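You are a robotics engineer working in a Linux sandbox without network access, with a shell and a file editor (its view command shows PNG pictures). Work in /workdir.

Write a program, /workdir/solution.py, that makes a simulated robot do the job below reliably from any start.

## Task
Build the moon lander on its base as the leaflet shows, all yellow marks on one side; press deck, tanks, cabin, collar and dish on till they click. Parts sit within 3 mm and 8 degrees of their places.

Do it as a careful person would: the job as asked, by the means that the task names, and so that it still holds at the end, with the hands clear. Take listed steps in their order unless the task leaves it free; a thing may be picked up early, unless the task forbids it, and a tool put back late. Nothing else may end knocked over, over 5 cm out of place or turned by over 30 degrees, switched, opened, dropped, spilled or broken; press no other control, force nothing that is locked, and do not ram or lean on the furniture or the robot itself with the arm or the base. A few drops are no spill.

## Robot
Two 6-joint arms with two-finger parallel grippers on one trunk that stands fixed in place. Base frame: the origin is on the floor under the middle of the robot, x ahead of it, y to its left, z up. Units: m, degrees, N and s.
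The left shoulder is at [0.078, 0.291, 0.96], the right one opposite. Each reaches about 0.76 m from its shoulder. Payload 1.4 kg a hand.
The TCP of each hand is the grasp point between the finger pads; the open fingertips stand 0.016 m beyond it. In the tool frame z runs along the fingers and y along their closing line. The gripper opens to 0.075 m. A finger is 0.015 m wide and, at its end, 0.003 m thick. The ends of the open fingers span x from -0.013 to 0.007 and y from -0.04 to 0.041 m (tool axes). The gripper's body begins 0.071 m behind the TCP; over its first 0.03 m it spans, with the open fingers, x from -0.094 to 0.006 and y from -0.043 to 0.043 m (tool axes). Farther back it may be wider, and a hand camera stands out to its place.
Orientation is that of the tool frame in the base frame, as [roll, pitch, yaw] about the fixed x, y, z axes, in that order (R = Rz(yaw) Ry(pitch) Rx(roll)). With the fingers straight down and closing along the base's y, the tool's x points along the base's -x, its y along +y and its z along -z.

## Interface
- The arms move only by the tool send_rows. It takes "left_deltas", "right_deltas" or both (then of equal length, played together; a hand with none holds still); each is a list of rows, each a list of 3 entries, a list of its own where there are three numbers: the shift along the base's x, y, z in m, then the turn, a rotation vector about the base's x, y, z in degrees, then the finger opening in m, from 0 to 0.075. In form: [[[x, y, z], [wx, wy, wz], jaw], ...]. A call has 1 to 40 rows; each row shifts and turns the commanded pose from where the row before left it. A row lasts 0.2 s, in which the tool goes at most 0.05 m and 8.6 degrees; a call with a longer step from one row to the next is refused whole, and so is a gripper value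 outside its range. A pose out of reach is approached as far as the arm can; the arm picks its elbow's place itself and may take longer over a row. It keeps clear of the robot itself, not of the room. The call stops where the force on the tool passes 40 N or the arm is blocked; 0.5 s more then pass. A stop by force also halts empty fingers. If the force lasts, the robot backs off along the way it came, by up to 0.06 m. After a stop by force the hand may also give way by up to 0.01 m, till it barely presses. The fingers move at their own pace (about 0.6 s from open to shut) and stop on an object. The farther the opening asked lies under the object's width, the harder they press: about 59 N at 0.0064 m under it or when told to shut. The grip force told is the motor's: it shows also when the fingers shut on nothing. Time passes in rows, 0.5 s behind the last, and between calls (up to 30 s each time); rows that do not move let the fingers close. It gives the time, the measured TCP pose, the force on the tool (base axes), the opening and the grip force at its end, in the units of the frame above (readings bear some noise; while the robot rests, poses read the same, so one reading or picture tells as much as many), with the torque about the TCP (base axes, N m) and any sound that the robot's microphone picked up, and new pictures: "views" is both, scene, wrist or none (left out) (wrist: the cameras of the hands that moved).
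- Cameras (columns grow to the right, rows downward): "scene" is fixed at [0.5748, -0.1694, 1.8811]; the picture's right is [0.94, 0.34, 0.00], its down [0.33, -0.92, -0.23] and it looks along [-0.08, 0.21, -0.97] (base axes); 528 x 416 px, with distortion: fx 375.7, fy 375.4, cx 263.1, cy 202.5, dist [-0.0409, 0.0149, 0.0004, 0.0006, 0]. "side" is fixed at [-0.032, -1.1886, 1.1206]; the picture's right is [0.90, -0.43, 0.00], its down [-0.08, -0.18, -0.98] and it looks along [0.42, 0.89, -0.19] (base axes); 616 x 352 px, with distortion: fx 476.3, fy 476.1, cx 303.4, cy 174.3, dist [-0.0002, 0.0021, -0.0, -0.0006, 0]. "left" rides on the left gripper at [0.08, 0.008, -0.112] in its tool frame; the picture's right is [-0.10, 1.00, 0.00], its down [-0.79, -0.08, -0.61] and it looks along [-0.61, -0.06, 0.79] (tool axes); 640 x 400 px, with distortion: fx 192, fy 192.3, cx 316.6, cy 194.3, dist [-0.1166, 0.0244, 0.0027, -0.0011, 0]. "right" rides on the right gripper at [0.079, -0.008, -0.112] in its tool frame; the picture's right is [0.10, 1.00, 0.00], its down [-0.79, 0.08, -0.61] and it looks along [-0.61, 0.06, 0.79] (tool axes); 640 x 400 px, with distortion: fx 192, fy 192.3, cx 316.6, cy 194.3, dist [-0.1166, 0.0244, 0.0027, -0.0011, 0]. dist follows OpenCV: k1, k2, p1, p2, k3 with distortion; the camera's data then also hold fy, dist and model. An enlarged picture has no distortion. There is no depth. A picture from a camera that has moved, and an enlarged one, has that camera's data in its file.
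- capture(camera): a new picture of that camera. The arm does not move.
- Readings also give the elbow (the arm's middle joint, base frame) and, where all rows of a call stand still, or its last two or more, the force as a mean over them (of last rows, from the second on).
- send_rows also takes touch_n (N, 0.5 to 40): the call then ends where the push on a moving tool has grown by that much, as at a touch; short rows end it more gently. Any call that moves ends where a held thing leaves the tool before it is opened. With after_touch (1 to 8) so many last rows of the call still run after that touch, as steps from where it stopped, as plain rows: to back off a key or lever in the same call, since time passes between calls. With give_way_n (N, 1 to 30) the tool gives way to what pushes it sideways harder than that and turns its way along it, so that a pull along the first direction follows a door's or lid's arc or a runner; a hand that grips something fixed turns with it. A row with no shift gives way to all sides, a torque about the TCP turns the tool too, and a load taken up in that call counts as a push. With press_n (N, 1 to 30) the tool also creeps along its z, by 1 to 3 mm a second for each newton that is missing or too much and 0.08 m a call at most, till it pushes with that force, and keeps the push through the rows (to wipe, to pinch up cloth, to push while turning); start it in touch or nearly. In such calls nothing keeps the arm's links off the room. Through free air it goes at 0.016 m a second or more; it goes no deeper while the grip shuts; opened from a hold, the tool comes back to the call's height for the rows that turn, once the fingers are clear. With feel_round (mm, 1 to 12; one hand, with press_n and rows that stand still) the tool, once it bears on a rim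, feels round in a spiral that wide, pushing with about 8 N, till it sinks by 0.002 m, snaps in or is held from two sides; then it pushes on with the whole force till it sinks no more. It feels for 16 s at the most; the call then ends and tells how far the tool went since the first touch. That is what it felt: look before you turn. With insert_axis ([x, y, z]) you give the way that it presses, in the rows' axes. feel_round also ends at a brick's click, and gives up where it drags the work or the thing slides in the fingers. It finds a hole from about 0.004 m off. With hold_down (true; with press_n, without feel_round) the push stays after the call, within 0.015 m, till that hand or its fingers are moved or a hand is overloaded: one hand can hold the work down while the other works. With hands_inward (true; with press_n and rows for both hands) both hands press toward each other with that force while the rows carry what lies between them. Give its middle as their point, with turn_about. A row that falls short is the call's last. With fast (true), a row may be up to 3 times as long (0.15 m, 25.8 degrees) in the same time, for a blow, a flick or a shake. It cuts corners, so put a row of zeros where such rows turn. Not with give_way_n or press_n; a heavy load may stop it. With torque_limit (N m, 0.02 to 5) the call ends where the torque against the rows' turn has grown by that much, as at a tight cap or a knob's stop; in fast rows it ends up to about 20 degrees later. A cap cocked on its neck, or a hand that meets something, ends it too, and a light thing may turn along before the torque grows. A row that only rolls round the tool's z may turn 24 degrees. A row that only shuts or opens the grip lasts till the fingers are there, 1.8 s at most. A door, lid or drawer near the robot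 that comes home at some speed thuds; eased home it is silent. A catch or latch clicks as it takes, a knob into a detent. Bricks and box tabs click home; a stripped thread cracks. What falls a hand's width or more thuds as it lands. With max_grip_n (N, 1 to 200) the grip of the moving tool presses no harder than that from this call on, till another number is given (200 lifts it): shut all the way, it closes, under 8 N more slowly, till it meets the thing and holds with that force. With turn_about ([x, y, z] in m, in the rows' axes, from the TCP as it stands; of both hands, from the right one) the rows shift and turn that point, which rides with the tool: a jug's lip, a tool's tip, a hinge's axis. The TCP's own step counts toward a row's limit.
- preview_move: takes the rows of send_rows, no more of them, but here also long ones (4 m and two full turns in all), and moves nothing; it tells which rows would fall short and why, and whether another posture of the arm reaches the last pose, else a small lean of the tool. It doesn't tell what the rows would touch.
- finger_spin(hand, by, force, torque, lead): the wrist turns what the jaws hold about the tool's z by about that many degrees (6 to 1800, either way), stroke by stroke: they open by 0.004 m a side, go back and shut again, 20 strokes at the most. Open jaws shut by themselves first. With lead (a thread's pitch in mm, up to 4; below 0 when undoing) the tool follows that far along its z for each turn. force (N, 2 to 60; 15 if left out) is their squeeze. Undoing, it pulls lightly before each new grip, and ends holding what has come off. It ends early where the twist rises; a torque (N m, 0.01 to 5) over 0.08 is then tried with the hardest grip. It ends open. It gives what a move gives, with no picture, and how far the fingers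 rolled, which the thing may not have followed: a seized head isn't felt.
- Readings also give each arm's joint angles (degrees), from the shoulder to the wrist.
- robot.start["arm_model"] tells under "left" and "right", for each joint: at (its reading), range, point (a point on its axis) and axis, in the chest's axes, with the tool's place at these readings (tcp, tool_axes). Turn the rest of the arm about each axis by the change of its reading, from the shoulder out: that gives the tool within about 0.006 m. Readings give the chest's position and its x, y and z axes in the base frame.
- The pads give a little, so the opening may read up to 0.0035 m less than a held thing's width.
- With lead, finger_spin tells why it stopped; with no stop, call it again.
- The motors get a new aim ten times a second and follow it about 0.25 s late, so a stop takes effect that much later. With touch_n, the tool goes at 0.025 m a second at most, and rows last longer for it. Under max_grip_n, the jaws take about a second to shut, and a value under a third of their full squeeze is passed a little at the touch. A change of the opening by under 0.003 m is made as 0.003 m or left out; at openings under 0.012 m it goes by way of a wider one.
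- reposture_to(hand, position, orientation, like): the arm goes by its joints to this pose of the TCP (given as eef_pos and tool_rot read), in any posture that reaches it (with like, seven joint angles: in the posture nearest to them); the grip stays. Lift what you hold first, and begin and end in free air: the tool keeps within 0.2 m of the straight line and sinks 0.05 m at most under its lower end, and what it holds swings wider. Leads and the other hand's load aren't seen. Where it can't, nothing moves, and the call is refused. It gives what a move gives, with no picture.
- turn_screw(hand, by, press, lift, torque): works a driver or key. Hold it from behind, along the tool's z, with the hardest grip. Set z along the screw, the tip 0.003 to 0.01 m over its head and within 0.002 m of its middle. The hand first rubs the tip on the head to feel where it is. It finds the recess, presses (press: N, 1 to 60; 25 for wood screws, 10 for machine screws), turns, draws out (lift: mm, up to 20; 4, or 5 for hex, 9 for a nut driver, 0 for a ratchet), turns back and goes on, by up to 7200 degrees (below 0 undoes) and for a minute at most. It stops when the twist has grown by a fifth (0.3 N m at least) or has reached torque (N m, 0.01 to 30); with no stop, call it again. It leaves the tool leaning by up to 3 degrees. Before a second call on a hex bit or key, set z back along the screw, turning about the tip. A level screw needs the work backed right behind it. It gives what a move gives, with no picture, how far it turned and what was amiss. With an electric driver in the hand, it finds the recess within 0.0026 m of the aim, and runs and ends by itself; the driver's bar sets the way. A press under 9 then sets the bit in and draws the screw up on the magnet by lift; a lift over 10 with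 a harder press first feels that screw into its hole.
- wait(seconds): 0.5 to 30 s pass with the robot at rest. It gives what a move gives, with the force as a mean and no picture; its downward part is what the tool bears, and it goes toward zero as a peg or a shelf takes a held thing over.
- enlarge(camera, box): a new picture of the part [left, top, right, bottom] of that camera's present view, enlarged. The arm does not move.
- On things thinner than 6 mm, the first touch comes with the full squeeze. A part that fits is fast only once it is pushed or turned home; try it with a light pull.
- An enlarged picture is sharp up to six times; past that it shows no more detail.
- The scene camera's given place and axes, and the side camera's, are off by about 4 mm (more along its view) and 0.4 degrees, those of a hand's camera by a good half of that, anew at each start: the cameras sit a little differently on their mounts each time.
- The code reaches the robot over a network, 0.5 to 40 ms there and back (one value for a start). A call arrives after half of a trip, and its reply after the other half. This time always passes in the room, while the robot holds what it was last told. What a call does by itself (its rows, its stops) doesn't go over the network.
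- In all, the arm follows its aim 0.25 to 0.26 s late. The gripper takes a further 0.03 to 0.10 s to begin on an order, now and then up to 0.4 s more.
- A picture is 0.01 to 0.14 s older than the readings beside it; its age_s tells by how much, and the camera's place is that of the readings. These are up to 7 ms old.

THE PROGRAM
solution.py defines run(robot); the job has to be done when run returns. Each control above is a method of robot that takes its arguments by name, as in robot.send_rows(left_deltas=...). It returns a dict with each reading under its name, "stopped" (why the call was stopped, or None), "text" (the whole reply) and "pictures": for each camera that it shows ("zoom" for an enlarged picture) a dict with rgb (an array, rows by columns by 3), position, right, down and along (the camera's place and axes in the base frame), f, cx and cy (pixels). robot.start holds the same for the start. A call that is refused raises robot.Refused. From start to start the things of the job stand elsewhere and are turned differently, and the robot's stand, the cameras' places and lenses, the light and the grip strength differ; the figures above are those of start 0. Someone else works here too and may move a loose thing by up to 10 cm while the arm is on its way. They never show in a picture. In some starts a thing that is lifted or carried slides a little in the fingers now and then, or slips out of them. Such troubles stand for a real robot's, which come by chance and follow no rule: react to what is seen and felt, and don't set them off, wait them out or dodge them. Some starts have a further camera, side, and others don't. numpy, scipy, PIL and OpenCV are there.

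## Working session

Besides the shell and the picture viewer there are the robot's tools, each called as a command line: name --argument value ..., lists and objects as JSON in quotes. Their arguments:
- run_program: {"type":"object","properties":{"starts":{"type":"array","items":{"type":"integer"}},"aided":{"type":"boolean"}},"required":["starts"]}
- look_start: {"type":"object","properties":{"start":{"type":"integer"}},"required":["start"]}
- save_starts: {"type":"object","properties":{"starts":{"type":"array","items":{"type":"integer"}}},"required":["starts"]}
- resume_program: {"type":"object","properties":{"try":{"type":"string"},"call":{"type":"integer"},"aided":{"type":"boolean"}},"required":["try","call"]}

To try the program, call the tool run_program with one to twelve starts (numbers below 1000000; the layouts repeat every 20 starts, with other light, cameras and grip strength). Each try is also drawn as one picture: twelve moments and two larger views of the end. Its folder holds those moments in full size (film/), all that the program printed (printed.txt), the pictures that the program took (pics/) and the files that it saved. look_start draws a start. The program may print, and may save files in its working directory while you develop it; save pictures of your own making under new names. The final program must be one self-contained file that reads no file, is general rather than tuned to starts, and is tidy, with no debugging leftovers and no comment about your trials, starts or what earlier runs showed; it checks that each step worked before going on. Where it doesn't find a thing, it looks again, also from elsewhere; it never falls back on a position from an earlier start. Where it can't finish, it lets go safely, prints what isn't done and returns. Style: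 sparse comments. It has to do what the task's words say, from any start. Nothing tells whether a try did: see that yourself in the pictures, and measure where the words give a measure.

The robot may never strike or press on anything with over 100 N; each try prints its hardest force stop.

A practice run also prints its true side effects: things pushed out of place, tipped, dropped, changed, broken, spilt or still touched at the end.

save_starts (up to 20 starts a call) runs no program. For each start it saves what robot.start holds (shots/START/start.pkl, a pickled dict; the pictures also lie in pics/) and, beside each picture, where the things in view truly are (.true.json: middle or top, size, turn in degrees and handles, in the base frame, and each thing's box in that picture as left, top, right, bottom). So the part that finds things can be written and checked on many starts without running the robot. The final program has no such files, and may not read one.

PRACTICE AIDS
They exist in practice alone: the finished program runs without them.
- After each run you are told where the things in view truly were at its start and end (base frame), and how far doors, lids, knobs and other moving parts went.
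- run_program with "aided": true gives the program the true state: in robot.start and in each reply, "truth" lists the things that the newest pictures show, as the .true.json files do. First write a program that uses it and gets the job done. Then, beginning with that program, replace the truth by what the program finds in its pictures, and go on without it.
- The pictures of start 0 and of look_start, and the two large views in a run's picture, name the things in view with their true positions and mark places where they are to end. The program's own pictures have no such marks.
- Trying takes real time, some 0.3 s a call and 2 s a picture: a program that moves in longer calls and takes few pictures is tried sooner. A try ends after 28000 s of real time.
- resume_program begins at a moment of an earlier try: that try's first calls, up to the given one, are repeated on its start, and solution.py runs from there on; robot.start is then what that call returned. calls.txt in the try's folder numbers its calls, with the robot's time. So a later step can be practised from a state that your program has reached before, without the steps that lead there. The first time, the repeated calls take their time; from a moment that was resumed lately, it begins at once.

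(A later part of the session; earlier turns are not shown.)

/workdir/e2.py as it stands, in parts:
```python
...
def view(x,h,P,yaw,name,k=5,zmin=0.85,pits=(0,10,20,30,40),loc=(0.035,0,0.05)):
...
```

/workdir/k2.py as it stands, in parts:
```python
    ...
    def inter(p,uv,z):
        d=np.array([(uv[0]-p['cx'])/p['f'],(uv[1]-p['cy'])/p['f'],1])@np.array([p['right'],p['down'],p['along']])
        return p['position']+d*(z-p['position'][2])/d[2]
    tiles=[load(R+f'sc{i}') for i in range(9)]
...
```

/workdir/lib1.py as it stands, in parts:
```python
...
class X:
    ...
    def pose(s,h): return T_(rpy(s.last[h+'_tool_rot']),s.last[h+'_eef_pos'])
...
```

View /workdir/v/a.png

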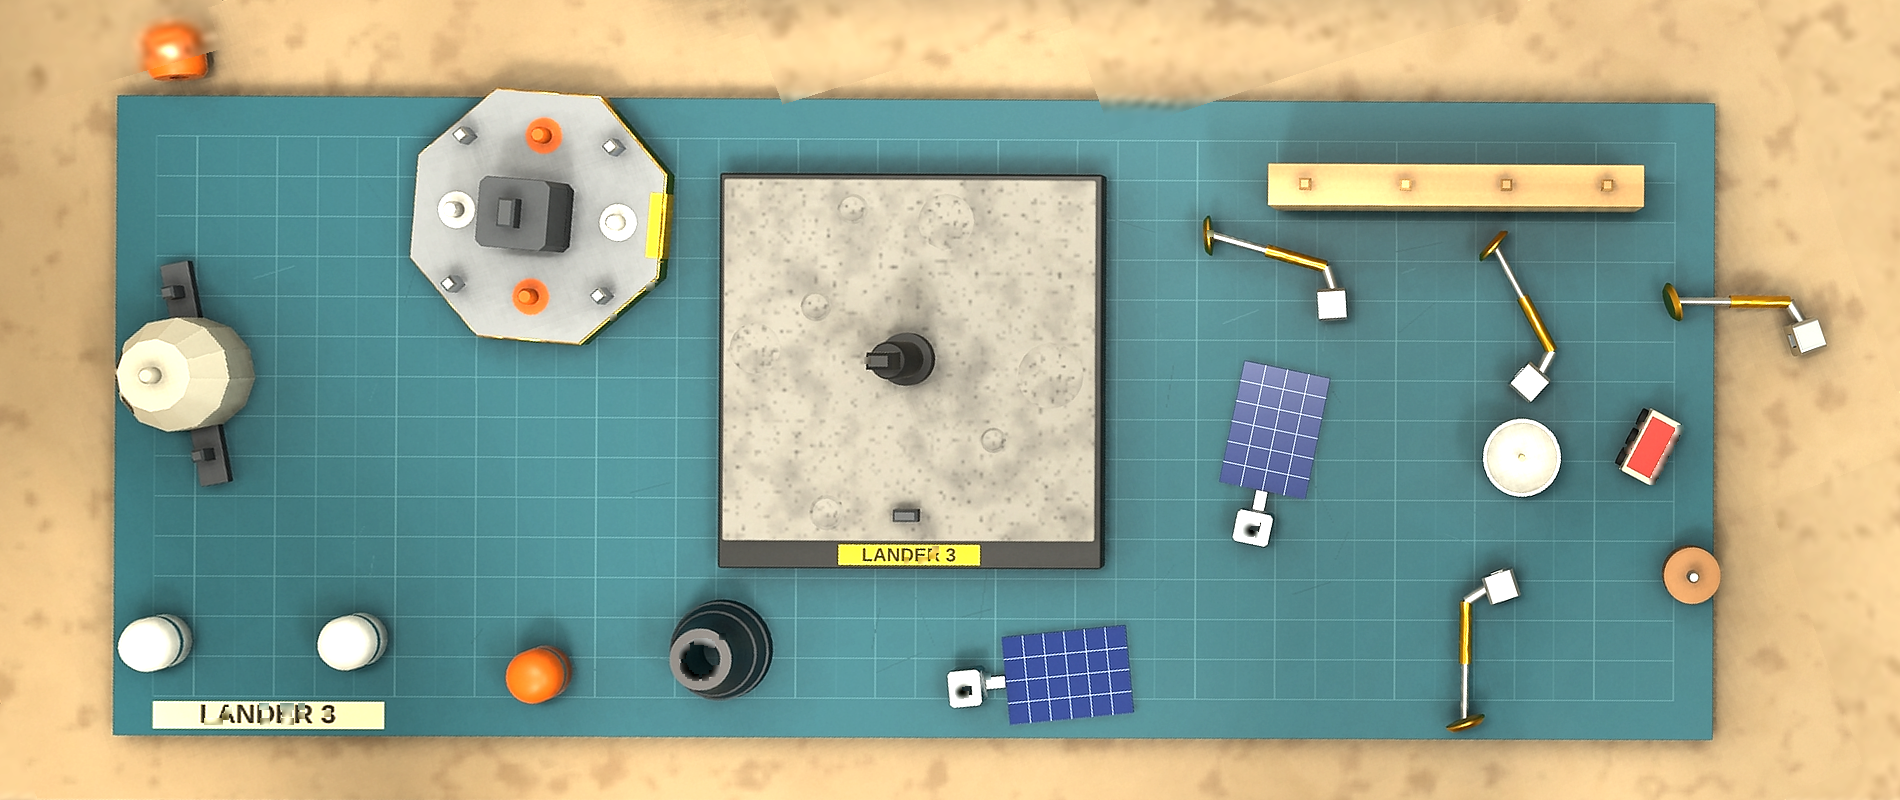

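```bash
mkdir -p /workdir/src; cd /workdir; cat > src/a_math.py <<'E'
"""Builds the moon lander: finds every part by its shape, plans a grip, and fits it under visual control."""
import itertools
from dataclasses import dataclass, field

import cv2
import numpy as np
from scipy.spatial.transform import Rotation

MM = 0.001
EX, EY, EZ = np.eye(3)
HANDS = ("left", "right")


# ---------------------------------------------------------------- frames

def unit(v):
    v = np.asarray(v, float)
    return v / np.maximum(np.linalg.norm(v, axis=-1, keepdims=True), 1e-12)


def norm(v):
    return np.linalg.norm(v, axis=-1)


def rot(vector):
    """Rotation matrices of rotation vectors in radians."""
    v = np.asarray(vector, float)
    return Rotation.from_rotvec(v.reshape(-1, 3)).as_matrix().reshape(v.shape + (3,))


def turn(axis, degrees):
    return rot(np.radians(np.asarray(degrees, float))[..., None] * axis)


def rotvec(R):
    return Rotation.from_matrix(R.reshape(-1, 3, 3)).as_rotvec().reshape(R.shape[:-1])


def frame(R=np.eye(3), p=(0, 0, 0)):
    R, p = np.asarray(R, float), np.asarray(p, float)
    T = np.zeros(np.broadcast_shapes(R.shape[:-2], p.shape[:-1]) + (4, 4))
    T[..., :3, :3], T[..., :3, 3], T[..., 3, 3] = R, p, 1
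    return T


def inv(T):
    R = np.swapaxes(T[..., :3, :3], -1, -2)
    return frame(R, -(R @ T[..., :3, 3:])[..., 0])


def apply(T, points):
    return points @ np.swapaxes(T[..., :3, :3], -1, -2) + (T[..., None, :3, 3] if T.ndim > 2 else T[:3, 3])


def shifted(T, by):
    return frame(T[..., :3, :3], T[..., :3, 3] + by)


def nudged(T, twist):
    """T shifted by twist[:3] and turned about its own origin by twist[3:], both in the outer axes."""
    return frame(rot(twist[..., 3:]) @ T[..., :3, :3], T[..., :3, 3] + twist[..., :3])


def between(A, B):
    """The twist for which nudged(A, twist) is B."""
    return np.concatenate([B[..., :3, 3] - A[..., :3, 3],
                           rotvec(B[..., :3, :3] @ np.swapaxes(A[..., :3, :3], -1, -2))], -1)


def angle(a, b):
    return np.degrees(np.arccos(np.clip(np.sum(unit(a) * unit(b), -1), -1, 1)))


def swing(a, b):
    """The smallest rotation that takes direction a to direction b."""
    axis = np.cross(a, b)
    if norm(axis) < 1e-9:
        axis = np.cross(a, EX if abs(a[0]) < 0.9 else EY)
    return turn(unit(axis), angle(a, b))


def heading(T):
    return np.degrees(np.arctan2(T[1, 0] - T[0, 1], T[0, 0] + T[1, 1]))
E
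cat > src/b_shape.py <<'E'


# ---------------------------------------------------------------- shapes

def ring(r, z, n=24, x=0, y=0, phase=0.0):
    a = (np.arange(n) + phase) * 2 * np.pi / n
    return np.stack([x + r * np.cos(a), y + r * np.sin(a), np.full(n, float(z))], 1)


def rect(a, b, z, x=0, y=0, cut=0):
    """Outline with half sides a and b, and corners cut off by cut."""
    quarter = [(a, b - cut), (a - cut, b)] if cut else [(a, b)]
    half = quarter + [(-u, v) for u, v in quarter[::-1]]
    return np.array([(x + u, y + v, z) for u, v in half + [(-u, -v) for u, v in half]], float)


def spun(outline, degrees):
    return outline @ turn(EZ, degrees).T


class Solid:
    """A convex body through a stack of outlines."""

    def __init__(self, rings):
        self.rings = rings
        after = np.roll(rings, -1, 1)
        self.sides = unit(np.cross(after[1:] - rings[:-1], rings[1:] - after[:-1]))
        self.caps = unit(np.cross(rings, after).sum(1)[[0, -1]]) * [[-1], [1]]
        self.normals = np.vstack([self.sides.reshape(-1, 3), self.caps])
        self.corners = rings.reshape(-1, 3)
        self.offsets = (self.corners @ self.normals.T).max(0)
        self.centre = (self.corners.min(0) + self.corners.max(0)) / 2
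        self.radius = norm(self.corners - self.centre).max()

    def distance(self, points):
        return (points @ self.normals.T - self.offsets).max(-1)

    def hides(self, eye, points, grow=0.0):
        """Which points lie behind or inside the body, as seen from the eye."""
        rays, to = points - eye, self.centre - eye
        length = norm(rays)
        along = np.clip(rays @ to / length, 0, length)
        hidden = np.zeros(len(points), bool)
        near = np.flatnonzero(to @ to - 2 * along * (rays @ to) / length + along ** 2 < (self.radius + abs(grow)) ** 2)
        if len(near):
            slope = rays[near] @ self.normals.T
            t = (self.offsets + grow - self.normals @ eye) / np.where(abs(slope) < 1e-12, 1e-12, slope)
            enter = np.where(slope <= -1e-12, t, 0).max(1)
            leave = np.where(slope > -1e-12, t, 1).min(1)
            hidden[near] = np.maximum(enter, 0) < np.minimum(leave, 1)
        return hidden


class Shape:
    """Convex bodies and painted lines, given in mm, with points along every edge that a camera may see."""
    OUTLINE, CREASE, RIDGE = range(3)

    def __init__(self, step=1.0):
        self.step, self.solids, self.colours, self.lines, self.patches = step, [], [], [], []

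    def loft(self, colour, *rings, creases=True):
        solid = Solid(np.array(rings) * MM)
        R, S = solid.rings, solid.sides
        faces = np.concatenate([np.broadcast_to(solid.caps[0], S[:1].shape), S,
                                np.broadcast_to(solid.caps[1], S[:1].shape)])
        for a, b, m, n in ((R, np.roll(R, -1, 1), faces[:-1], faces[1:]), (R[:-1], R[1:], np.roll(S, 1, 1), S)):
            a, b, m, n = (v.reshape(-1, 3) for v in (a, b, m, n))
            self.lines.append((a, b, m, n, (np.sum(m * n, 1) < 0.84) * creases))
        self.solids.append(solid)
        self.colours.append(colour)

    def lathe(self, colour, *profile, n=24, **where):
        self.loft(colour, *(ring(r, z, n, **where) for r, z in profile))

    def block(self, colour, a, b, z0, z1, x=0, y=0, cut=0, chamfer=0, spin=0):
        rings = [rect(a, b, z0, x, y, cut), rect(a, b, z1 - chamfer * 1.5, x, y, cut)]
        rings += [rect(a - chamfer, b - chamfer, z1, x, y, cut)] if chamfer else []
        self.loft(colour, *(spun(r, spin) for r in rings))

    def rod(self, colour, r, a, b, n=12):
        R = swing(EZ, unit(np.subtract(b, a)))
        self.loft(colour, ring(r, 0, n) @ R.T + a, ring(r, 0, n) @ R.T + b)

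    def mark(self, outline, facing=None, colour=None, kind=CREASE, closed=True):
        """A line on a surface; with a colour, the outline of a patch."""
        a, b = outline * MM, np.roll(outline, -1, 0) * MM
        if not closed:
            a, b = a[:-1], b[:-1]
        n = unit((a + b) * [1, 1, 0]) if facing is None else np.tile(unit(facing), (len(a), 1))
        self.lines.append((a, b, n, n, np.full(len(a), kind)))
        if colour:
            self.patches.append((colour, a, n[0]))

    def finish(self):
        a, b, m, n, kind = (np.concatenate(v) for v in zip(*self.lines))
        count = np.ceil(norm(b - a) / (self.step * MM)).astype(int).clip(1)
        k = np.repeat(np.arange(len(a)), count)
        part = (np.arange(len(k)) - (np.cumsum(count) - count)[k] + 0.5) / count[k]
        self.points = a[k] + (b - a)[k] * part[:, None]
        self.spans = (b - a)[k] / count[k, None]
        self.face_a, self.face_b, self.kind = m[k], n[k], kind[k]
        self.lot = (np.arange(len(k)) * 0.6180339887) % 1
        self.corners = np.vstack([s.corners for s in self.solids])
        self.centre = (self.corners.min(0) + self.corners.max(0)) / 2
        self.radius = norm(self.corners - self.centre).max()
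        self.dev = (a, b, k, part)
        return self

    def hides(self, eye, points, grow):
        hidden = np.zeros(len(points), bool)
        rays, to = unit(points - eye), self.centre - eye
        near = np.flatnonzero(norm(to - np.maximum(rays @ to, 0)[:, None] * rays) < self.radius + abs(grow))
        if len(near):
            hidden[near] = np.any([s.hides(eye, points[near], grow) for s in self.solids], 0)
        return hidden

    def distance(self, points):
        return np.min([s.distance(points) for s in self.solids], 0)
E
cat > src/d_view.py <<'E'


# ---------------------------------------------------------------- pictures and edge fitting

class View:
    """A picture with its camera; T takes camera axes (right, down, along) to the world."""

    def __init__(self, picture, T=None):
        self.rgb = picture["rgb"]
        self.size = np.array(self.rgb.shape[1::-1])
        self.f = np.array([picture["f"], picture.get("fy", picture["f"])], float)
        self.c = np.array([picture["cx"], picture["cy"]], float) - 0.5
        self.dist = np.array(picture.get("dist", np.zeros(5)), float)
        u, _, vt = np.linalg.svd(np.array([picture["right"], picture["down"], picture["along"]]).T)
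        self.given = frame(u @ vt, picture["position"])
        self.T = self.given if T is None else T
        self.tone = np.log(self.rgb.astype(np.float32) + 20)
        self.blurs = {}

    def pixels(self, points):
        local = (points - self.T[:3, 3]) @ self.T[:3, :3]
        depth = np.maximum(local[..., 2], 1e-4)
        x, y = (local[..., 0] / depth).clip(-3, 3), (local[..., 1] / depth).clip(-3, 3)
        if self.dist.any():
            k1, k2, p1, p2, k3 = self.dist
            r2 = x * x + y * y
            gain = 1 + r2 * (k1 + r2 * (k2 + r2 * k3))
            x, y = x * gain + 2 * p1 * x * y + p2 * (r2 + 2 * x * x), y * gain + p1 * (r2 + 2 * y * y) + 2 * p2 * x * y
        return np.where(local[..., 2:] > 0.005, np.stack([x, y], -1) * self.f + self.c, -1e4)

    def rays(self, pixels):
        """Directions in the camera's own axes."""
        xy = (np.asarray(pixels, float).reshape(-1, 2) - self.c) / self.f
        if self.dist.any() and len(xy):
            xy = cv2.undistortPointsIter(xy[:, None], np.eye(3), self.dist, None, None,
                                         (cv2.TERM_CRITERIA_COUNT, 20, 0))[:, 0]
        return unit(np.c_[xy, np.ones(len(xy))])

    def on_plane(self, pixels, z):
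        rays = self.rays(pixels) @ self.T[:3, :3].T
        return self.T[:3, 3] + rays * (z - self.T[2, 3]) / np.minimum(rays[:, 2:], -1e-3)

    def inside(self, pixels, border=4):
        return np.all((pixels >= border) & (pixels <= self.size - 1 - border), -1)

    def blurred(self, sigma):
        if sigma not in self.blurs:
            self.blurs[sigma] = cv2.GaussianBlur(self.tone, (0, 0), sigma)
        return self.blurs[sigma]


def sample(image, pixels):
    flat = np.ascontiguousarray(pixels, np.float32).reshape(-1, 2)
    rows = np.pad(flat, ((0, -len(flat) % 1024 or 1024), (0, 0))).reshape(-1, 1024, 2)
    values = cv2.remap(image, rows, None, cv2.INTER_LINEAR, borderMode=cv2.BORDER_REPLICATE)
    return values.reshape((-1,) + image.shape[2:])[:len(flat)].reshape(pixels.shape[:-1] + image.shape[2:])


def visible_edges(view, shape, T, others=(), spacing=4.0):
    """Indices, pixels and picture normals of the shape's edge points that the view should show."""
    eye = apply(inv(T), view.T[:3, 3])
    look = unit(eye - shape.points)
    a, b = np.sum(look * shape.face_a, 1), np.sum(look * shape.face_b, 1)
    k = np.flatnonzero((a * b < 0) | ((shape.kind > 0) & (np.minimum(a, b) > 0.04)))
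    uv = view.pixels(apply(T, shape.points[k]))
    along = view.pixels(apply(T, shape.points[k] + 0.1 * shape.spans[k])) - uv
    keep = view.inside(uv) & (shape.lot[k] * spacing < 10 * norm(along))
    k, uv, along = k[keep], uv[keep], unit(along[keep])
    keep = ~shape.hides(eye, shape.points[k] + 0.2 * MM * look[k], -0.02 * MM)
    for other, U, grow in others:
        live = np.flatnonzero(keep)
        back = inv(U)
        keep[live] = ~other.hides(apply(back, view.T[:3, 3]), apply(back @ T, shape.points[k[live]]), grow)
    return k[keep], uv[keep], along[keep] @ [[0, 1], [-1, 0]]


def edge_profiles(view, uv, normal, ridge, reach):
    """Edge strength, from 0 to 1, at steps across each edge point."""
    step = 1 if reach <= 12 else 2
    offsets = np.arange(-np.ceil(reach / step) - 2, np.ceil(reach / step) + 3) * step
    across = uv[:, None] + offsets[:, None] * normal[:, None]
    aside = 1.5 * step * normal[:, None] @ [[0, 1], [-1, 0]]
    image = view.blurred(0.8 * step)
    left, right = sample(image, across - aside), sample(image, across + aside)
    tone = (left + right + sample(image, across)) / 3
    slope = norm(tone[:, 3:-1] - tone[:, 1:-3])
    slope = np.maximum(slope - 0.5 * norm(left - right)[:, 2:-2], 0) / 0.12
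    grey = tone.mean(2)
    crest = (grey[:, 2:-2] - np.maximum(grey[:, :-4], grey[:, 4:]) / 2 - (grey[:, :-4] + grey[:, 4:]) / 4) / 0.025
    strength = np.where(ridge[:, None], np.maximum(crest, 0), slope) * view.inside(across[:, 2:-2], 2)
    return offsets[2:-2], strength


@dataclass
class Matches:
    """Edge points of a shape, each with the plane through the camera on which the picture shows it."""
    view: View
    index: np.ndarray
    points: np.ndarray
    planes: np.ndarray
    weight: np.ndarray
    expected: int

    def residual(self, T, camera):
        """Misses in pixels, and their change with a twist of the shape and of the camera."""
        P = apply(T, self.points)
        offset = P - camera[:3, 3]
        m = self.planes @ camera[:3, :3].T * (self.view.f[0] / norm(offset))[:, None]
        return np.sum(m * offset, 1), np.c_[m, np.cross(P - T[:3, 3], m)], -np.c_[m, np.cross(offset, m)]


def match_edges(view, shape, T, reach, others=(), spacing=4.0, seen=None):
    k, uv, normal = seen or visible_edges(view, shape, T, others, spacing)
    offsets, strength = edge_profiles(view, uv, normal, shape.kind[k] == Shape.RIDGE, reach + 1)
    mid = strength[:, 1:-1]
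    peak = (mid >= strength[:, :-2]) & (mid > strength[:, 2:]) & (mid > 0.3)
    merit = peak * mid / (1 + mid) * np.exp(-(offsets[1:-1] / reach) ** 2)
    found = np.flatnonzero(merit.max(1, initial=0) > 0)
    best = merit[found].argmax(1) + 1
    a, b, c = (strength[found, best + i] for i in (-1, 0, 1))
    shift = offsets[best] + (offsets[1] - offsets[0]) * 0.5 * (a - c) / (a - 2 * b + c)
    at = uv[found] + shift[:, None] * normal[found]
    planes = unit(np.cross(view.rays(at), view.rays(at + normal[found] @ [[0, 1], [-1, 0]])))
    return Matches(view, k[found], shape.points[k[found]], planes, b * b / (1 + b * b), len(k))


def soft(residual, scale):
    return 1 / (1 + (residual / scale) ** 2) ** 2
E
cat > models_dev.py <<'E'
# parametric models for dimension calibration
def m_mat(p):
    s=Shape(3.0)
    s.block('mat',160,400,-p['t'],0); s.block('wood',160,400,-9,-p['t'])
    for y in range(-380,381,20): s.mark(np.array([(-140,y,0),(140,y,0.)]),EZ,kind=Shape.RIDGE,closed=False)
    for x in range(-140,141,20): s.mark(np.array([(x,-380,0),(x,380,0.)]),EZ,kind=Shape.RIDGE,closed=False)
    return s
P_mat=dict(t=2)
def m_base(p):
    s=Shape(1.5)
    s.block('dark',p['a'],p['b'],0,p['h'],x=p['x']); s.block('moon',p['ga'],p['gb'],p['h'],p['gh'],x=p['gx'])
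    s.lathe('dark',(p['fr'],p['gh']),(p['fr'],p['fh']))
    s.lathe('dark',(p['r'],p['fh']),(p['r'],p['z1']),(p['r2'],p['z2']))
    s.loft('dark',rect(p['ka'],p['kb'],p['z2']),rect(p['ka'],p['kb'],p['z3']),rect(p['ka2'],p['kb2'],p['z4']))
    s.loft('dark',rect(p['ra'],p['rb'],p['gh'],p['rx']),rect(p['ra'],p['rb'],p['rz'],p['rx']),rect(p['ra2'],p['rb2'],p['rz2'],p['rx']))
    s.mark(rect(p['la'],p['lb'],p['h']+.1,p['lx']),EZ,'yellow')
    return s
P_base=dict(a=97,b=95,h=12,x=-6,ga=89,gb=92,gh=14,gx=0,fr=12,fh=21,r=8.5,z1=54,r2=7.3,z2=56,ka=3,kb=6,z3=68,ka2=2.2,kb2=5.2,z4=70,ra=3,rb=6,rx=-76,rz=19,ra2=2.2,rb2=5.2,rz2=21,la=5,lb=35,lx=-96)
def m_rack(p):
    s=Shape(1.5)
    s.block('wood',p['a'],p['b'],0,p['h'])
    for k in (-1.5,-.5,.5,1.5): s.loft('wood',rect(p['r'],p['r'],p['h'],0,k*p['d']),rect(p['r'],p['r'],p['z1'],0,k*p['d']),rect(p['r2'],p['r2'],p['z2'],0,k*p['d']))
    return s
P_rack=dict(a=10,b=90,h=54,r=3,z1=59,r2=2.2,z2=60,d=48)
def m_bell(p):
    s=Shape()
    s.lathe('dark',(p['r0'],0),(p['r1'],p['z1']))
    s.lathe('dark',(p['r2'],p['z1']),(p['r3'],p['z3']))
    s.lathe('dark',(p['r4'],p['z3']),(p['r5'],p['z5']))
    s.lathe('dark',(p['r5'],p['z5']),(p['r6'],p['h']))
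    s.mark(ring(p['ri'],p['h']),EZ)
    return s
P_bell=dict(r0=25,r1=24.5,z1=4,r2=23.3,r3=22,z3=10,r4=20.6,r5=15.3,z5=24,r6=15,h=34,ri=9.3)
def m_tank(p):
    s=Shape()
    s.lathe('tank',(p['r0'],0),(p['r1'],2.5),(p['r'],p['z2']),(p['r'],p['z3']),(p['r4'],22),(p['r5'],25),(p['r6'],27),(p['r7'],28))
    s.mark(ring(p['r'],p['b0']));s.mark(ring(p['r'],p['b1']));s.mark(ring(p['ri'],0),-EZ)
    return s
P_tank=dict(r0=11,r1=12.4,r=13,z2=5,z3=18,r4=12,r5=9.8,r6=6.5,r7=2.5,b0=10,b1=13,ri=3.6)
def m_collar(p):
    s=Shape()
    s.lathe('copper',(p['r'],0),(p['r'],p['h']))
    s.lathe('chrome',(p['pr'],p['h']),(p['pr'],p['z1']),(p['pr2'],p['z2']),n=16)
    s.mark(ring(p['r'],p['b0']));s.mark(ring(p['r'],p['b1']))
    return s
P_collar=dict(r=14,h=13.5,pr=3,z1=19.5,pr2=2,z2=21,b0=3.7,b1=5.7)
def m_dish(p):
    s=Shape()
    s.lathe('chrome',(p['r0'],0),(p['r0'],p['z0']))
    s.lathe('white',(p['r0'],p['z0']),(p['r1'],p['z1']),(p['r'],p['h']))
    s.mark(ring(p['ri'],p['h']),EZ)
    return s
P_dish=dict(r0=10,z0=11,r1=18.2,z1=17,r=19,h=25,ri=17.5)
def m_rover(p):
    s=Shape()
    s.block('white',p['a'],p['b'],0,p['h'])
    for x in (-p['wx'],0,p['wx']):
        for g in (-1,1): s.rod('dark',p['wr'],(x,g*p['b'],p['wz']),(x,g*p['wy'],p['wz']),16)
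    s.mark(rect(p['la'],p['lb'],p['lz']),EZ,'red')
    return s
P_rover=dict(a=17,b=8,h=17.5,wx=11,wr=4.5,wz=4.5,wy=11,la=14,lb=6,lz=18)
def m_leg(p):
    s=Shape()
    s.block('chrome',p['a'],p['b'],0,p['h'],cut=p['cut'])
    s.mark(rect(p['ri'],p['ri'],p['h']),EZ);s.mark(rect(p['ri'],p['ri'],0),-EZ)
    K=np.array([p['kx'],0,p['kz']]);F=np.array([p['fx'],0,p['fz']])
    s.rod('chrome',p['r0'],(7,0,p['az']),K); M=K+(F-K)*p['m']/100
    s.rod('gold',p['r1'],K,M); s.rod('chrome',p['r2'],M,F)
    s.lathe('gold',(p['fr0'],p['z0']),(p['fr'],p['z1']),(p['fr'],p['z2']),x=p['fx'])
    return s
P_leg=dict(a=8,b=8,h=14,cut=1.2,ri=3.6,kx=19,kz=2,fx=38,fz=-51,r0=2.5,az=6,m=50,r1=2.6,r2=1.8,fr0=8,z0=-54,fr=10,z1=-52,z2=-51)
def m_wing(p):
    s=Shape()
    s.block('chrome',p['a'],p['b'],0,p['h'],cut=p['cut'])
    s.mark(rect(p['ri'],p['ri'],p['h']),EZ)
    s.block('chrome',(p['x0']-p['a'])/2,p['lb'],p['lz0'],p['lz'],x=(p['x0']+p['a'])/2)
    s.block('blue',(p['x1']-p['x0'])/2,p['w'],p['z0'],p['z1'],x=(p['x0']+p['x1'])/2)
    for k in range(1,6):
        x=p['x0']+(p['x1']-p['x0'])*k/6; s.mark(np.array([(x,-p['w'],p['z1']),(x,p['w'],p['z1'])]),EZ,kind=Shape.RIDGE,closed=False)
    for k in (-.5,0,.5): s.mark(np.array([(p['x0'],k*p['w'],p['z1']),(p['x1'],k*p['w'],p['z1'])]),EZ,kind=Shape.RIDGE,closed=False)
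    return s
P_wing=dict(a=9,b=9,h=14,cut=1.8,ri=3.6,x0=19,x1=79,lb=3,lz0=0.5,lz=3,w=22,z0=0.1,z1=2)
def m_deck(p):
    s=Shape()
    c=1/np.cos(np.pi/8)
    s.lathe('gold',(p['r']*c,0),(p['r']*c,p['h0']),n=8,phase=.5)
    s.lathe('grey',(p['r1']*c,p['h0']),(p['r1']*c,p['h']),n=8,phase=.5)
    s.block('dark',p['a'],p['b'],p['h'],p['ch'],cut=p['cut'])
    s.loft('dark',rect(p['ka'],p['kb'],p['ch']),rect(p['ka'],p['kb'],p['z3']),rect(p['ka2'],p['kb2'],p['z4']))
    for k in range(4):
        x,y,_=turn(EZ,90*k)@[p['tx'],0,0]
        s.lathe('orange' if k%2 else 'white',(p['pr'],p['h']),(p['pr'],p['pz']),(p['pr2'],p['pz2']),n=16,x=x,y=y)
        s.mark(ring(p['rr'],p['h']+.1,24,x,y),EZ,'orange' if k%2 else 'white')
        s.loft('chrome',*[spun(r,45+90*k) for r in (rect(p['sr'],p['sr'],p['h'],p['sx']),rect(p['sr'],p['sr'],p['sz'],p['sx']),rect(p['sr2'],p['sr2'],p['sz2'],p['sx']))])
    s.mark(rect(p['la'],p['lb'],p['h']+.1,p['lx']),EZ,'yellow')
    return s
P_deck=dict(r=62,h0=10,r1=61,h=11,a=17,b=17,ch=44,cut=3,ka=3.5,kb=7,z3=50,ka2=2.7,kb2=6.2,z4=51,tx=40,pr=3.2,pz=17,pr2=2.3,pz2=18.5,rr=9,sr=3,sx=52,sz=19,sr2=2.1,sz2=20.5,la=3.5,lb=16,lx=-57.5)
def m_cabin(p):
    s=Shape()
    c=1/np.cos(np.pi/12)
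    s.lathe('cream',(p['r']*c,0),(p['r']*c,p['z1']),(p['r2']*c,p['h']),n=12,phase=.5)
    s.lathe('cream',(p['pr'],p['h']),(p['pr'],p['pz']),(p['pr2'],p['pz2']),n=16)
    s.block('dark',p['ab'],p['aa'],p['az0'],p['az'])
    for g in (-1,1): s.loft('dark',rect(p['sr'],p['sr'],p['az'],0,g*p['sx']),rect(p['sr'],p['sr'],p['sz'],0,g*p['sx']),rect(p['sr2'],p['sr2'],p['sz2'],0,g*p['sx']))
    sl=lambda z:-(p['r']+(p['r2']-p['r'])*(z-p['z1'])/(p['h']-p['z1'])+.2)
    for a in (-30,0,30):
        s.mark(spun(np.array([(sl(z),y,z) for y,z in((-p['wb'],p['w0']),(p['wb'],p['w0']),(p['wb'],p['w1']),(-p['wb'],p['w1']))]),a),spun(np.array([-.88,0,.47]),a),'dark')
    s.mark(np.array([(-p['r']-.2,y,z) for y,z in((-p['hb'],p['h0']),(p['hb'],p['h0']),(p['hb'],p['h1']),(-p['hb'],p['h1']))]),-EX,'yellow')
    return s
P_cabin=dict(r=26.5,z1=22,r2=16.5,h=40,pr=3.5,pz=45.5,pr2=2.6,pz2=47,ab=7.5,aa=56,az0=.1,az=4,sr=3,sx=42,sz=12,sr2=2.1,sz2=13.5,wb=4,w0=26,w1=35,hb=6,h0=4,h1=19)
E
cat > dev.py <<'E'
import glob,pickle,sys,time,os,json
from PIL import Image
for _f in sorted(glob.glob('/workdir/src/*.py')): exec(compile(open(_f).read(),_f,'exec'))
np.set_printoptions(precision=4,suppress=True,linewidth=200)
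def load(name):
    d=pickle.load(open(name+'.pkl','rb'));d['rgb']=np.array(Image.open(name+'.png').convert('RGB'));return d
def overlay(view,items,others=(),scale=1,gain=1.4,col=(255,0,255),spacing=3):
    im=cv2.resize(np.clip(view.rgb*gain,0,255).astype(np.uint8),None,fx=scale,fy=scale,interpolation=cv2.INTER_CUBIC)
    for it in items:
        sh,T=it[:2]
        k,uv,n=visible_edges(view,sh,T,[o for o in others if o[1] is not T],spacing/scale)
        for u in np.round((uv+.5)*scale-.5).astype(int): im[u[1],u[0]]=it[2] if len(it)>2 else col
    return im
def montage(ims,out,cols=2):
    h=max(i.shape[0] for i in ims);w=max(i.shape[1] for i in ims);rows=-(-len(ims)//cols)
    M=np.zeros((h*rows,w*cols,3),np.uint8)
    for j,im in enumerate(ims): M[j//cols*h:j//cols*h+im.shape[0],j%cols*w:j%cols*w+im.shape[1]]=im
    Image.fromarray(M).save(out)
E
cat > c1.py <<'E'
from dev import *
exec(open('models_dev.py').read())
R='runs/004_start0/'
mat=m_mat(P_mat).finish();base=m_base(P_base).finish();rack=m_rack(P_rack).finish()
Tm=frame(p=(0.521,0.1075,0.749));Tb=shifted(Tm,[.03,0,0]);Tr=shifted(Tm,[.115,-.27,0])
W=[(mat,Tm),(base,Tb),(rack,Tr)]
O=[(s,T,-2e-5) for s,T in W]
ims=[overlay(View(load(R+n)),W,O) for n in ['sc0','sd9','post1_w','leg0_w','rover2_w','cabin0_w']]
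montage(ims,'v/a.png',3)
E
python3 c1.py
```

```text
(no output)
```

View /workdir/v/a.png

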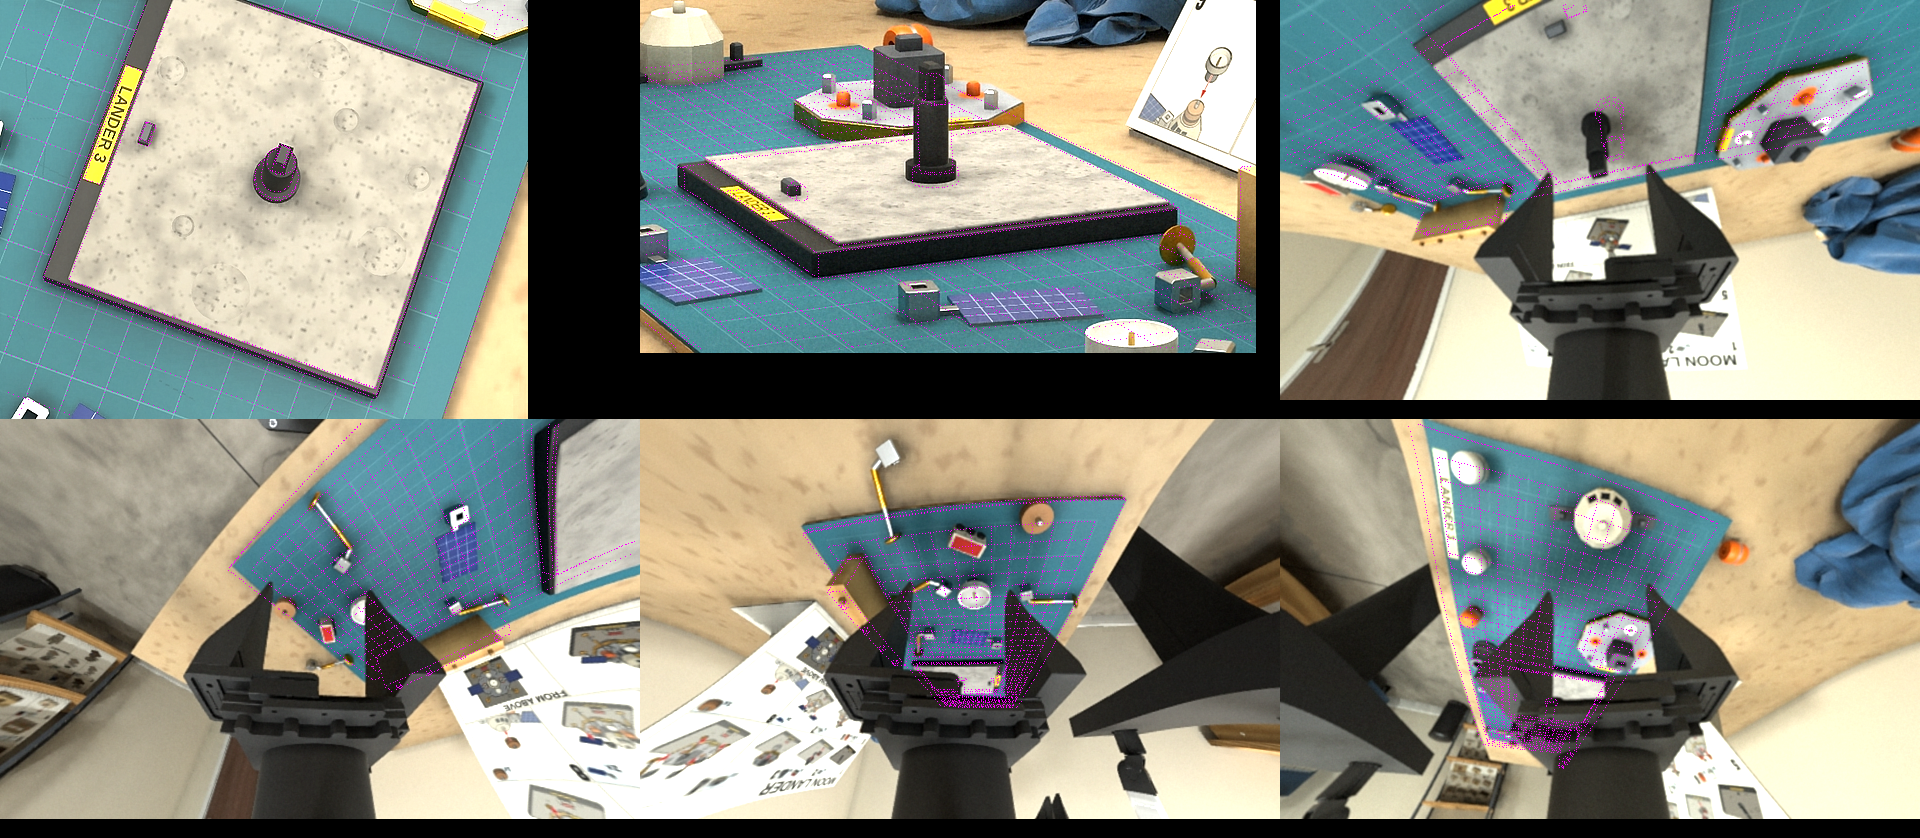

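```bash
cd /workdir; python3 - <<'E'
s=open('src/d_view.py').read()
s=s.replace('''        return self.blurs[sigma]
''','''        return self.blurs[sigma]

    def grain(self, sigma):
        """Direction of the edges at each pixel as a doubled angle, of length 1 where they are clear."""
        if ("grain", sigma) not in self.blurs:
            if sigma:
                grain = cv2.GaussianBlur(self.grain(0), (0, 0), sigma)
            else:
                gx, gy = (cv2.Sobel(self.blurred(0.8), -1, *d, scale=1 / 4) for d in ((1, 0), (0, 1)))
                xx, xy, yy = (gx * gx).sum(2), (gx * gy).sum(2), (gy * gy).sum(2)
                grain = np.dstack([xx - yy, 2 * xy]) / (xx + yy + 0.15 ** 2)[..., None]
            self.blurs["grain", sigma] = grain
        return self.blurs["grain", sigma]
''')
s+='''

@dataclass
class Sight:
    """A shape in a view. With a pose of its own it stays there, and the camera is what is sought."""
    view: View
    shape: Shape
    others: list = field(default_factory=list)
    T: np.ndarray = None
    spacing: float = 4.0

    def place(self, X):
        if self.T is None:
            return X
        self.view.T = X
        return self.T

    def edges(self, X):
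        return visible_edges(self.view, self.shape, self.place(X), self.others, self.spacing)

    def matches(self, X, reach, seen=None):
        return match_edges(self.view, self.shape, self.place(X), reach, seen=seen or self.edges(X))

    def residual(self, matches, X):
        r, by_shape, by_camera = matches.residual(self.place(X), self.view.T)
        return r, by_shape if self.T is None else by_camera

    def flow(self, X, count):
        """Some edge points, their directions, and how they move in the picture with a twist."""
        k, uv, normal = self.edges(X)
        keep = np.flatnonzero(self.shape.kind[k] != Shape.RIDGE)
        keep = keep[np.linspace(0, len(keep) - 1, min(count, len(keep))).astype(int)]
        P, uv, (nx, ny) = apply(self.place(X), self.shape.points[k[keep]]), uv[keep], normal[keep].T
        moves = np.concatenate([np.broadcast_to(np.eye(3)[:, None], (3,) + P.shape),
                                np.cross(np.eye(3)[:, None], P - X[:3, 3])]) * (1e-4 if self.T is None else -1e-4)
        return uv, np.stack([nx * nx - ny * ny, 2 * nx * ny], 1), (self.view.pixels(P + moves) - uv) / 1e-4


def spread(shift, degrees):
    return np.diag(np.r_[np.broadcast_to(shift, 3) * MM, np.radians(np.broadcast_to(degrees, 3))])


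def search(sights, X, root, keep=3):
    """The poses near X, within the spread root, at which the edges agree best with the pictures."""
    rng = np.random.default_rng(0)
    flows = [(s.view,) + s.flow(X, 160) for s in sights]
    flows = [(view, uv, way, np.tensordot(root.T, flow, 1)) for view, uv, way, flow in flows if len(uv) > 5]
    if not flows:
        return [X]
    gain = np.sqrt(max((flow ** 2).sum((0, 2)).mean() for *_, flow in flows))
    tries = rng.normal(size=(2000, root.shape[1])) * rng.uniform(0.3, 1.5, (2000, 1))
    for blur in [b for b in (8, 4, 2) if b < gain / 2.5] + [1]:
        for _ in range(2):
            merit = sum(np.einsum("tpc,pc->t", sample(view.grain(blur), uv + np.tensordot(tries, flow, 1)), way)
                        for view, uv, way, flow in flows)
            merit = merit / max(merit.max(), 1e-6) - 0.008 * (tries ** 2).sum(1)
            best = tries[np.argsort(-merit)[:40]]
            step = rng.normal(size=(15,) + best.shape) * min(1.2 * blur / gain, 0.5) * rng.uniform(0.3, 2, (15, 40, 1))
            tries = np.vstack([best, (best + step).reshape(-1, best.shape[1])])
    chosen = []
    for t in best:
        if len(chosen) < keep and all(max(norm(np.tensordot(t - u, f[3], 1)).mean() for f in flows) > 3 for u in chosen):
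            chosen.append(t)
    return [nudged(X, root @ t) for t in chosen]


@dataclass
class Fit:
    T: np.ndarray
    score: float
    count: int
    cov: np.ndarray
    strain: float


def refine(sights, X, prior, root, reaches=(6, 3, 2)):
    """Moves X till the edges lie on those of the pictures; root spans what may differ from the prior pose."""
    back = np.linalg.pinv(root)
    H = np.eye(root.shape[1])
    for reach in reaches:
        matches = [s.matches(X, reach) for s in sights]
        for _ in range(4):
            z = back @ between(prior, X)
            H, g = np.eye(len(z)), z.copy()
            for s, m in zip(sights, matches):
                r, J = s.residual(m, X)
                J, w = J @ root, m.weight * soft(r, 0.6 * reach) * 0.5
                H, g = H + (J.T * w) @ J, g + (J.T * w) @ r
            X = nudged(prior, root @ (z - np.linalg.solve(H, g)))
    good = sum((m.weight * soft(s.residual(m, X)[0], 2.0)).sum() for s, m in zip(sights, matches))
    count = sum(m.expected for m in matches)
    z = back @ between(prior, X)
    return Fit(X, good / max(count, 30), count, root @ np.linalg.inv(H) @ root.T, float(z @ z))


def fit(sights, prior, root, keep=3):
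    fits = [refine(sights, X, prior, root) for X in search(sights, prior, root, keep)]
    best = max(fits, key=lambda f: f.score - 0.002 * f.strain)
    for s in sights:
        s.place(best.T)
    return best
'''
open('src/d_view.py','w').write(s)
E
cat >> models_dev.py <<'E'
def m_hand(jaw):
    s=Shape();j=jaw*500
    for g in (-1,1):
        s.loft('dark',rect(42,7,-58,-35,g*(j+7)),rect(5,1.5,16,-1,g*(j+1.5)))
    s.block('dark',50,45,-85,-56,x=-44)
    s.lathe('dark',(32,-200),(32,-80),x=-44,n=8)
    return s.finish()
E
cat > c1.py <<'E'
from dev import *
exec(open('models_dev.py').read())
R='runs/004_start0/'
mat=m_mat(P_mat).finish();base=m_base(P_base).finish();rack=m_rack(P_rack).finish();hand=m_hand(.075)
Tm=frame(p=(0.521,0.1075,0.749));Tb=shifted(Tm,[.03,0,0]);Tr=shifted(Tm,[.115,-.27,0])
W=[(mat,Tm),(base,Tb),(rack,Tr)]
O=[(s,T,-2e-5) for s,T in W]
out={};ims=[]
for f in sorted(glob.glob(R+'*_w.png')):
    n=os.path.basename(f)[:-6]
    if n=='leaf': continue
    d=load(R+n+'_w');v=View(d);t=time.time()
    h=min(HANDS,key=lambda h:norm(np.array(d['read'][h+'_eef_pos'])-d['position']))
    Tt=frame(Rotation.from_euler('xyz',d['read'][h+'_tool_rot'],degrees=True).as_matrix(),d['read'][h+'_eef_pos'])
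    X=v.given
    for it in range(2):
        oth=O+[(hand,X@inv(v.given)@Tt,0.003 if it else 0.01)]
        S=[Sight(v,s,[o for o in oth if o[0] is not s],T) for s,T in W]
        r=fit(S,v.given,spread(8,3)) if it==0 else refine(S,X,v.given,spread(8,3),(3,2))
        X=r.T
    e=between(v.given,X);v.T=X
    out[n]=(h,X)
    print(n,h,f'{r.score:.2f} {r.count}',np.round(e[:3]*1e3,1),np.round(np.degrees(e[3:]),2),np.round(np.sqrt(np.diag(r.cov))[:3]*1e3,2),f'{time.time()-t:.2f}')
    if n in('post1','leg0','cabin0'):
        z=View(load(R+n),X); ims+=[overlay(v,W,oth),overlay(z,W,oth)]
pickle.dump(out,open('cams0.pkl','wb'))
montage(ims,'v/a.png',2)
E
python3 c1.py
```

```text
bell0 left 0.33 1671 [ 3.6 11.4  6.1] [1.04 2.5  0.74] [0.65 1.02 0.57] 0.23
bell1 left 0.36 3188 [0.5 9.7 2.9] [ 0.76  2.79 -0.53] [0.24 0.33 0.46] 0.27
bell2 left 0.42 2076 [3.4 7.9 3.3] [ 0.49  2.39 -0.57] [0.38 0.59 0.5 ] 0.20
cabin0 left 0.24 1381 [ 2.9 -4.  -1.5] [-0.94  2.71 -0.74] [1.04 0.86 0.49] 0.12
cabin1 left 0.39 2235 [1.5 1.9 1.4] [-1.01  2.83 -0.45] [0.35 0.21 0.33] 0.20
cabin2 left 0.29 1125 [2.5 3.2 3.6] [-1.35  1.92 -0.49] [0.85 1.01 0.6 ] 0.09
collar0 right 0.40 1540 [-1.5  8.   3.7] [-0.99  1.88  3.51] [0.66 0.77 0.58] 0.11
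collar1 right 0.43 2662 [2.  3.5 5. ] [-2.3   2.17  1.74] [0.32 0.21 0.44] 0.15
collar2 right 0.44 1105 [9.9 6.3 4. ] [-1.08  1.01  1.91] [1.18 0.63 1.01] 0.11
deck0 left 0.30 1895 [-6.5 -5.8 -3.9] [-0.38  3.81 -0.72] [0.47 0.32 0.38] 0.13
deck1 left 0.41 2060 [-3.2  5.6 -0.5] [-0.29  2.83 -0.65] [0.33 0.22 0.22] 0.15
deck2 left 0.24 1619 [-2.3  7.3 -0.7] [ 0.19  2.54 -0.71] [0.83 0.35 0.46] 0.15
dish0 right 0.43 1783 [-2.6  7.9  1.9] [-1.79  1.68  3.35] [0.6  0.51 0.28] 0.12
dish1 right 0.46 2452 [2.1 2.6 3.4] [-2.77  2.    1.74] [0.28 0.21 0.25] 0.14
dish2 right 0.42 1652 [11.2  7.2  5.2] [-2.19  1.05  2.06] [0.57 0.31 0.26] 0.12
leg0 right 0.45 1817 [-2.7  5.7  2.6] [-2.11  1.67  3.13] [0.47 0.72 0.43] 0.12
leg1 right 0.41 2757 [2.9 1.5 3.5] [-3.05  1.6   1.87] [0.27 0.29 0.42] 0.14
leg2 right 0.41 1721 [11.1  6.3  6.3] [-2.42  0.59  1.81] [0.46 0.42 0.49] 0.12
ltank left 0.34 767 [-3.  -6.  -2.1] [-1.4   2.78  0.03] [0.67 0.66 0.66] 0.08
peg0 left 0.41 1374 [ 2.2 10.   3.4] [2.08 3.07 0.56] [0.47 0.55 0.44] 0.12
peg1 left 0.36 3212 [ 2.  13.4  2.2] [ 1.36  2.94 -0.34] [0.21 0.22 0.25] 0.15
peg2 left 0.39 2154 [4.1 8.4 2. ] [ 1.03  2.47 -0.45] [0.43 0.4  0.43] 0.13
post0 left 0.40 1498 [ 0.5 13.5 -1.7] [0.95 3.28 0.6 ] [0.37 0.25 0.25] 0.16
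post1 left 0.36 2340 [ 1.6 12.9  0.8] [ 0.98  2.83 -0.36] [0.32 0.25 0.27] 0.14
post2 left 0.35 1897 [-1.3  8.6 -2.4] [ 1.22  2.52 -0.57] [0.38 0.29 0.37] 0.13
rack right 0.52 1424 [0.2 4.5 1.3] [-3.64  2.15  2.22] [0.5  0.28 0.33] 0.12
rover0 right 0.42 1398 [-1.9  7.6  2.8] [-1.09  1.86  3.66] [0.83 0.71 0.43] 0.14
rover1 right 0.46 2170 [1.8 3.8 3.9] [-2.49  2.09  1.76] [0.32 0.21 0.32] 0.18
rover2 right 0.44 1321 [10.8  6.5  4.5] [-1.38  1.11  1.96] [0.91 0.51 0.56] 0.11
tank0 left 0.30 1717 [3.7 8.  4.3] [0.6  2.39 0.58] [0.61 0.94 0.61] 0.12
tank1 left 0.36 2998 [1.4 7.5 3.3] [ 0.02  3.11 -0.36] [0.27 0.4  0.52] 0.14
tank2 left 0.43 1962 [3.6 5.7 4.5] [-0.09  2.44 -0.41] [0.41 0.69 0.6 ] 0.12
wing0 right 0.44 1899 [-5.   2.8 -3.3] [-2.69  1.22  2.85] [0.55 0.47 0.29] 0.13
wing1 right 0.41 2945 [ 3.2 -0.   1.7] [-3.45  1.49  1.71] [0.2  0.18 0.22] 0.15
wing2 right 0.47 1540 [12.4  5.9  5.6] [-2.97  0.54  2.01] [0.5  0.39 0.22] 0.17
```

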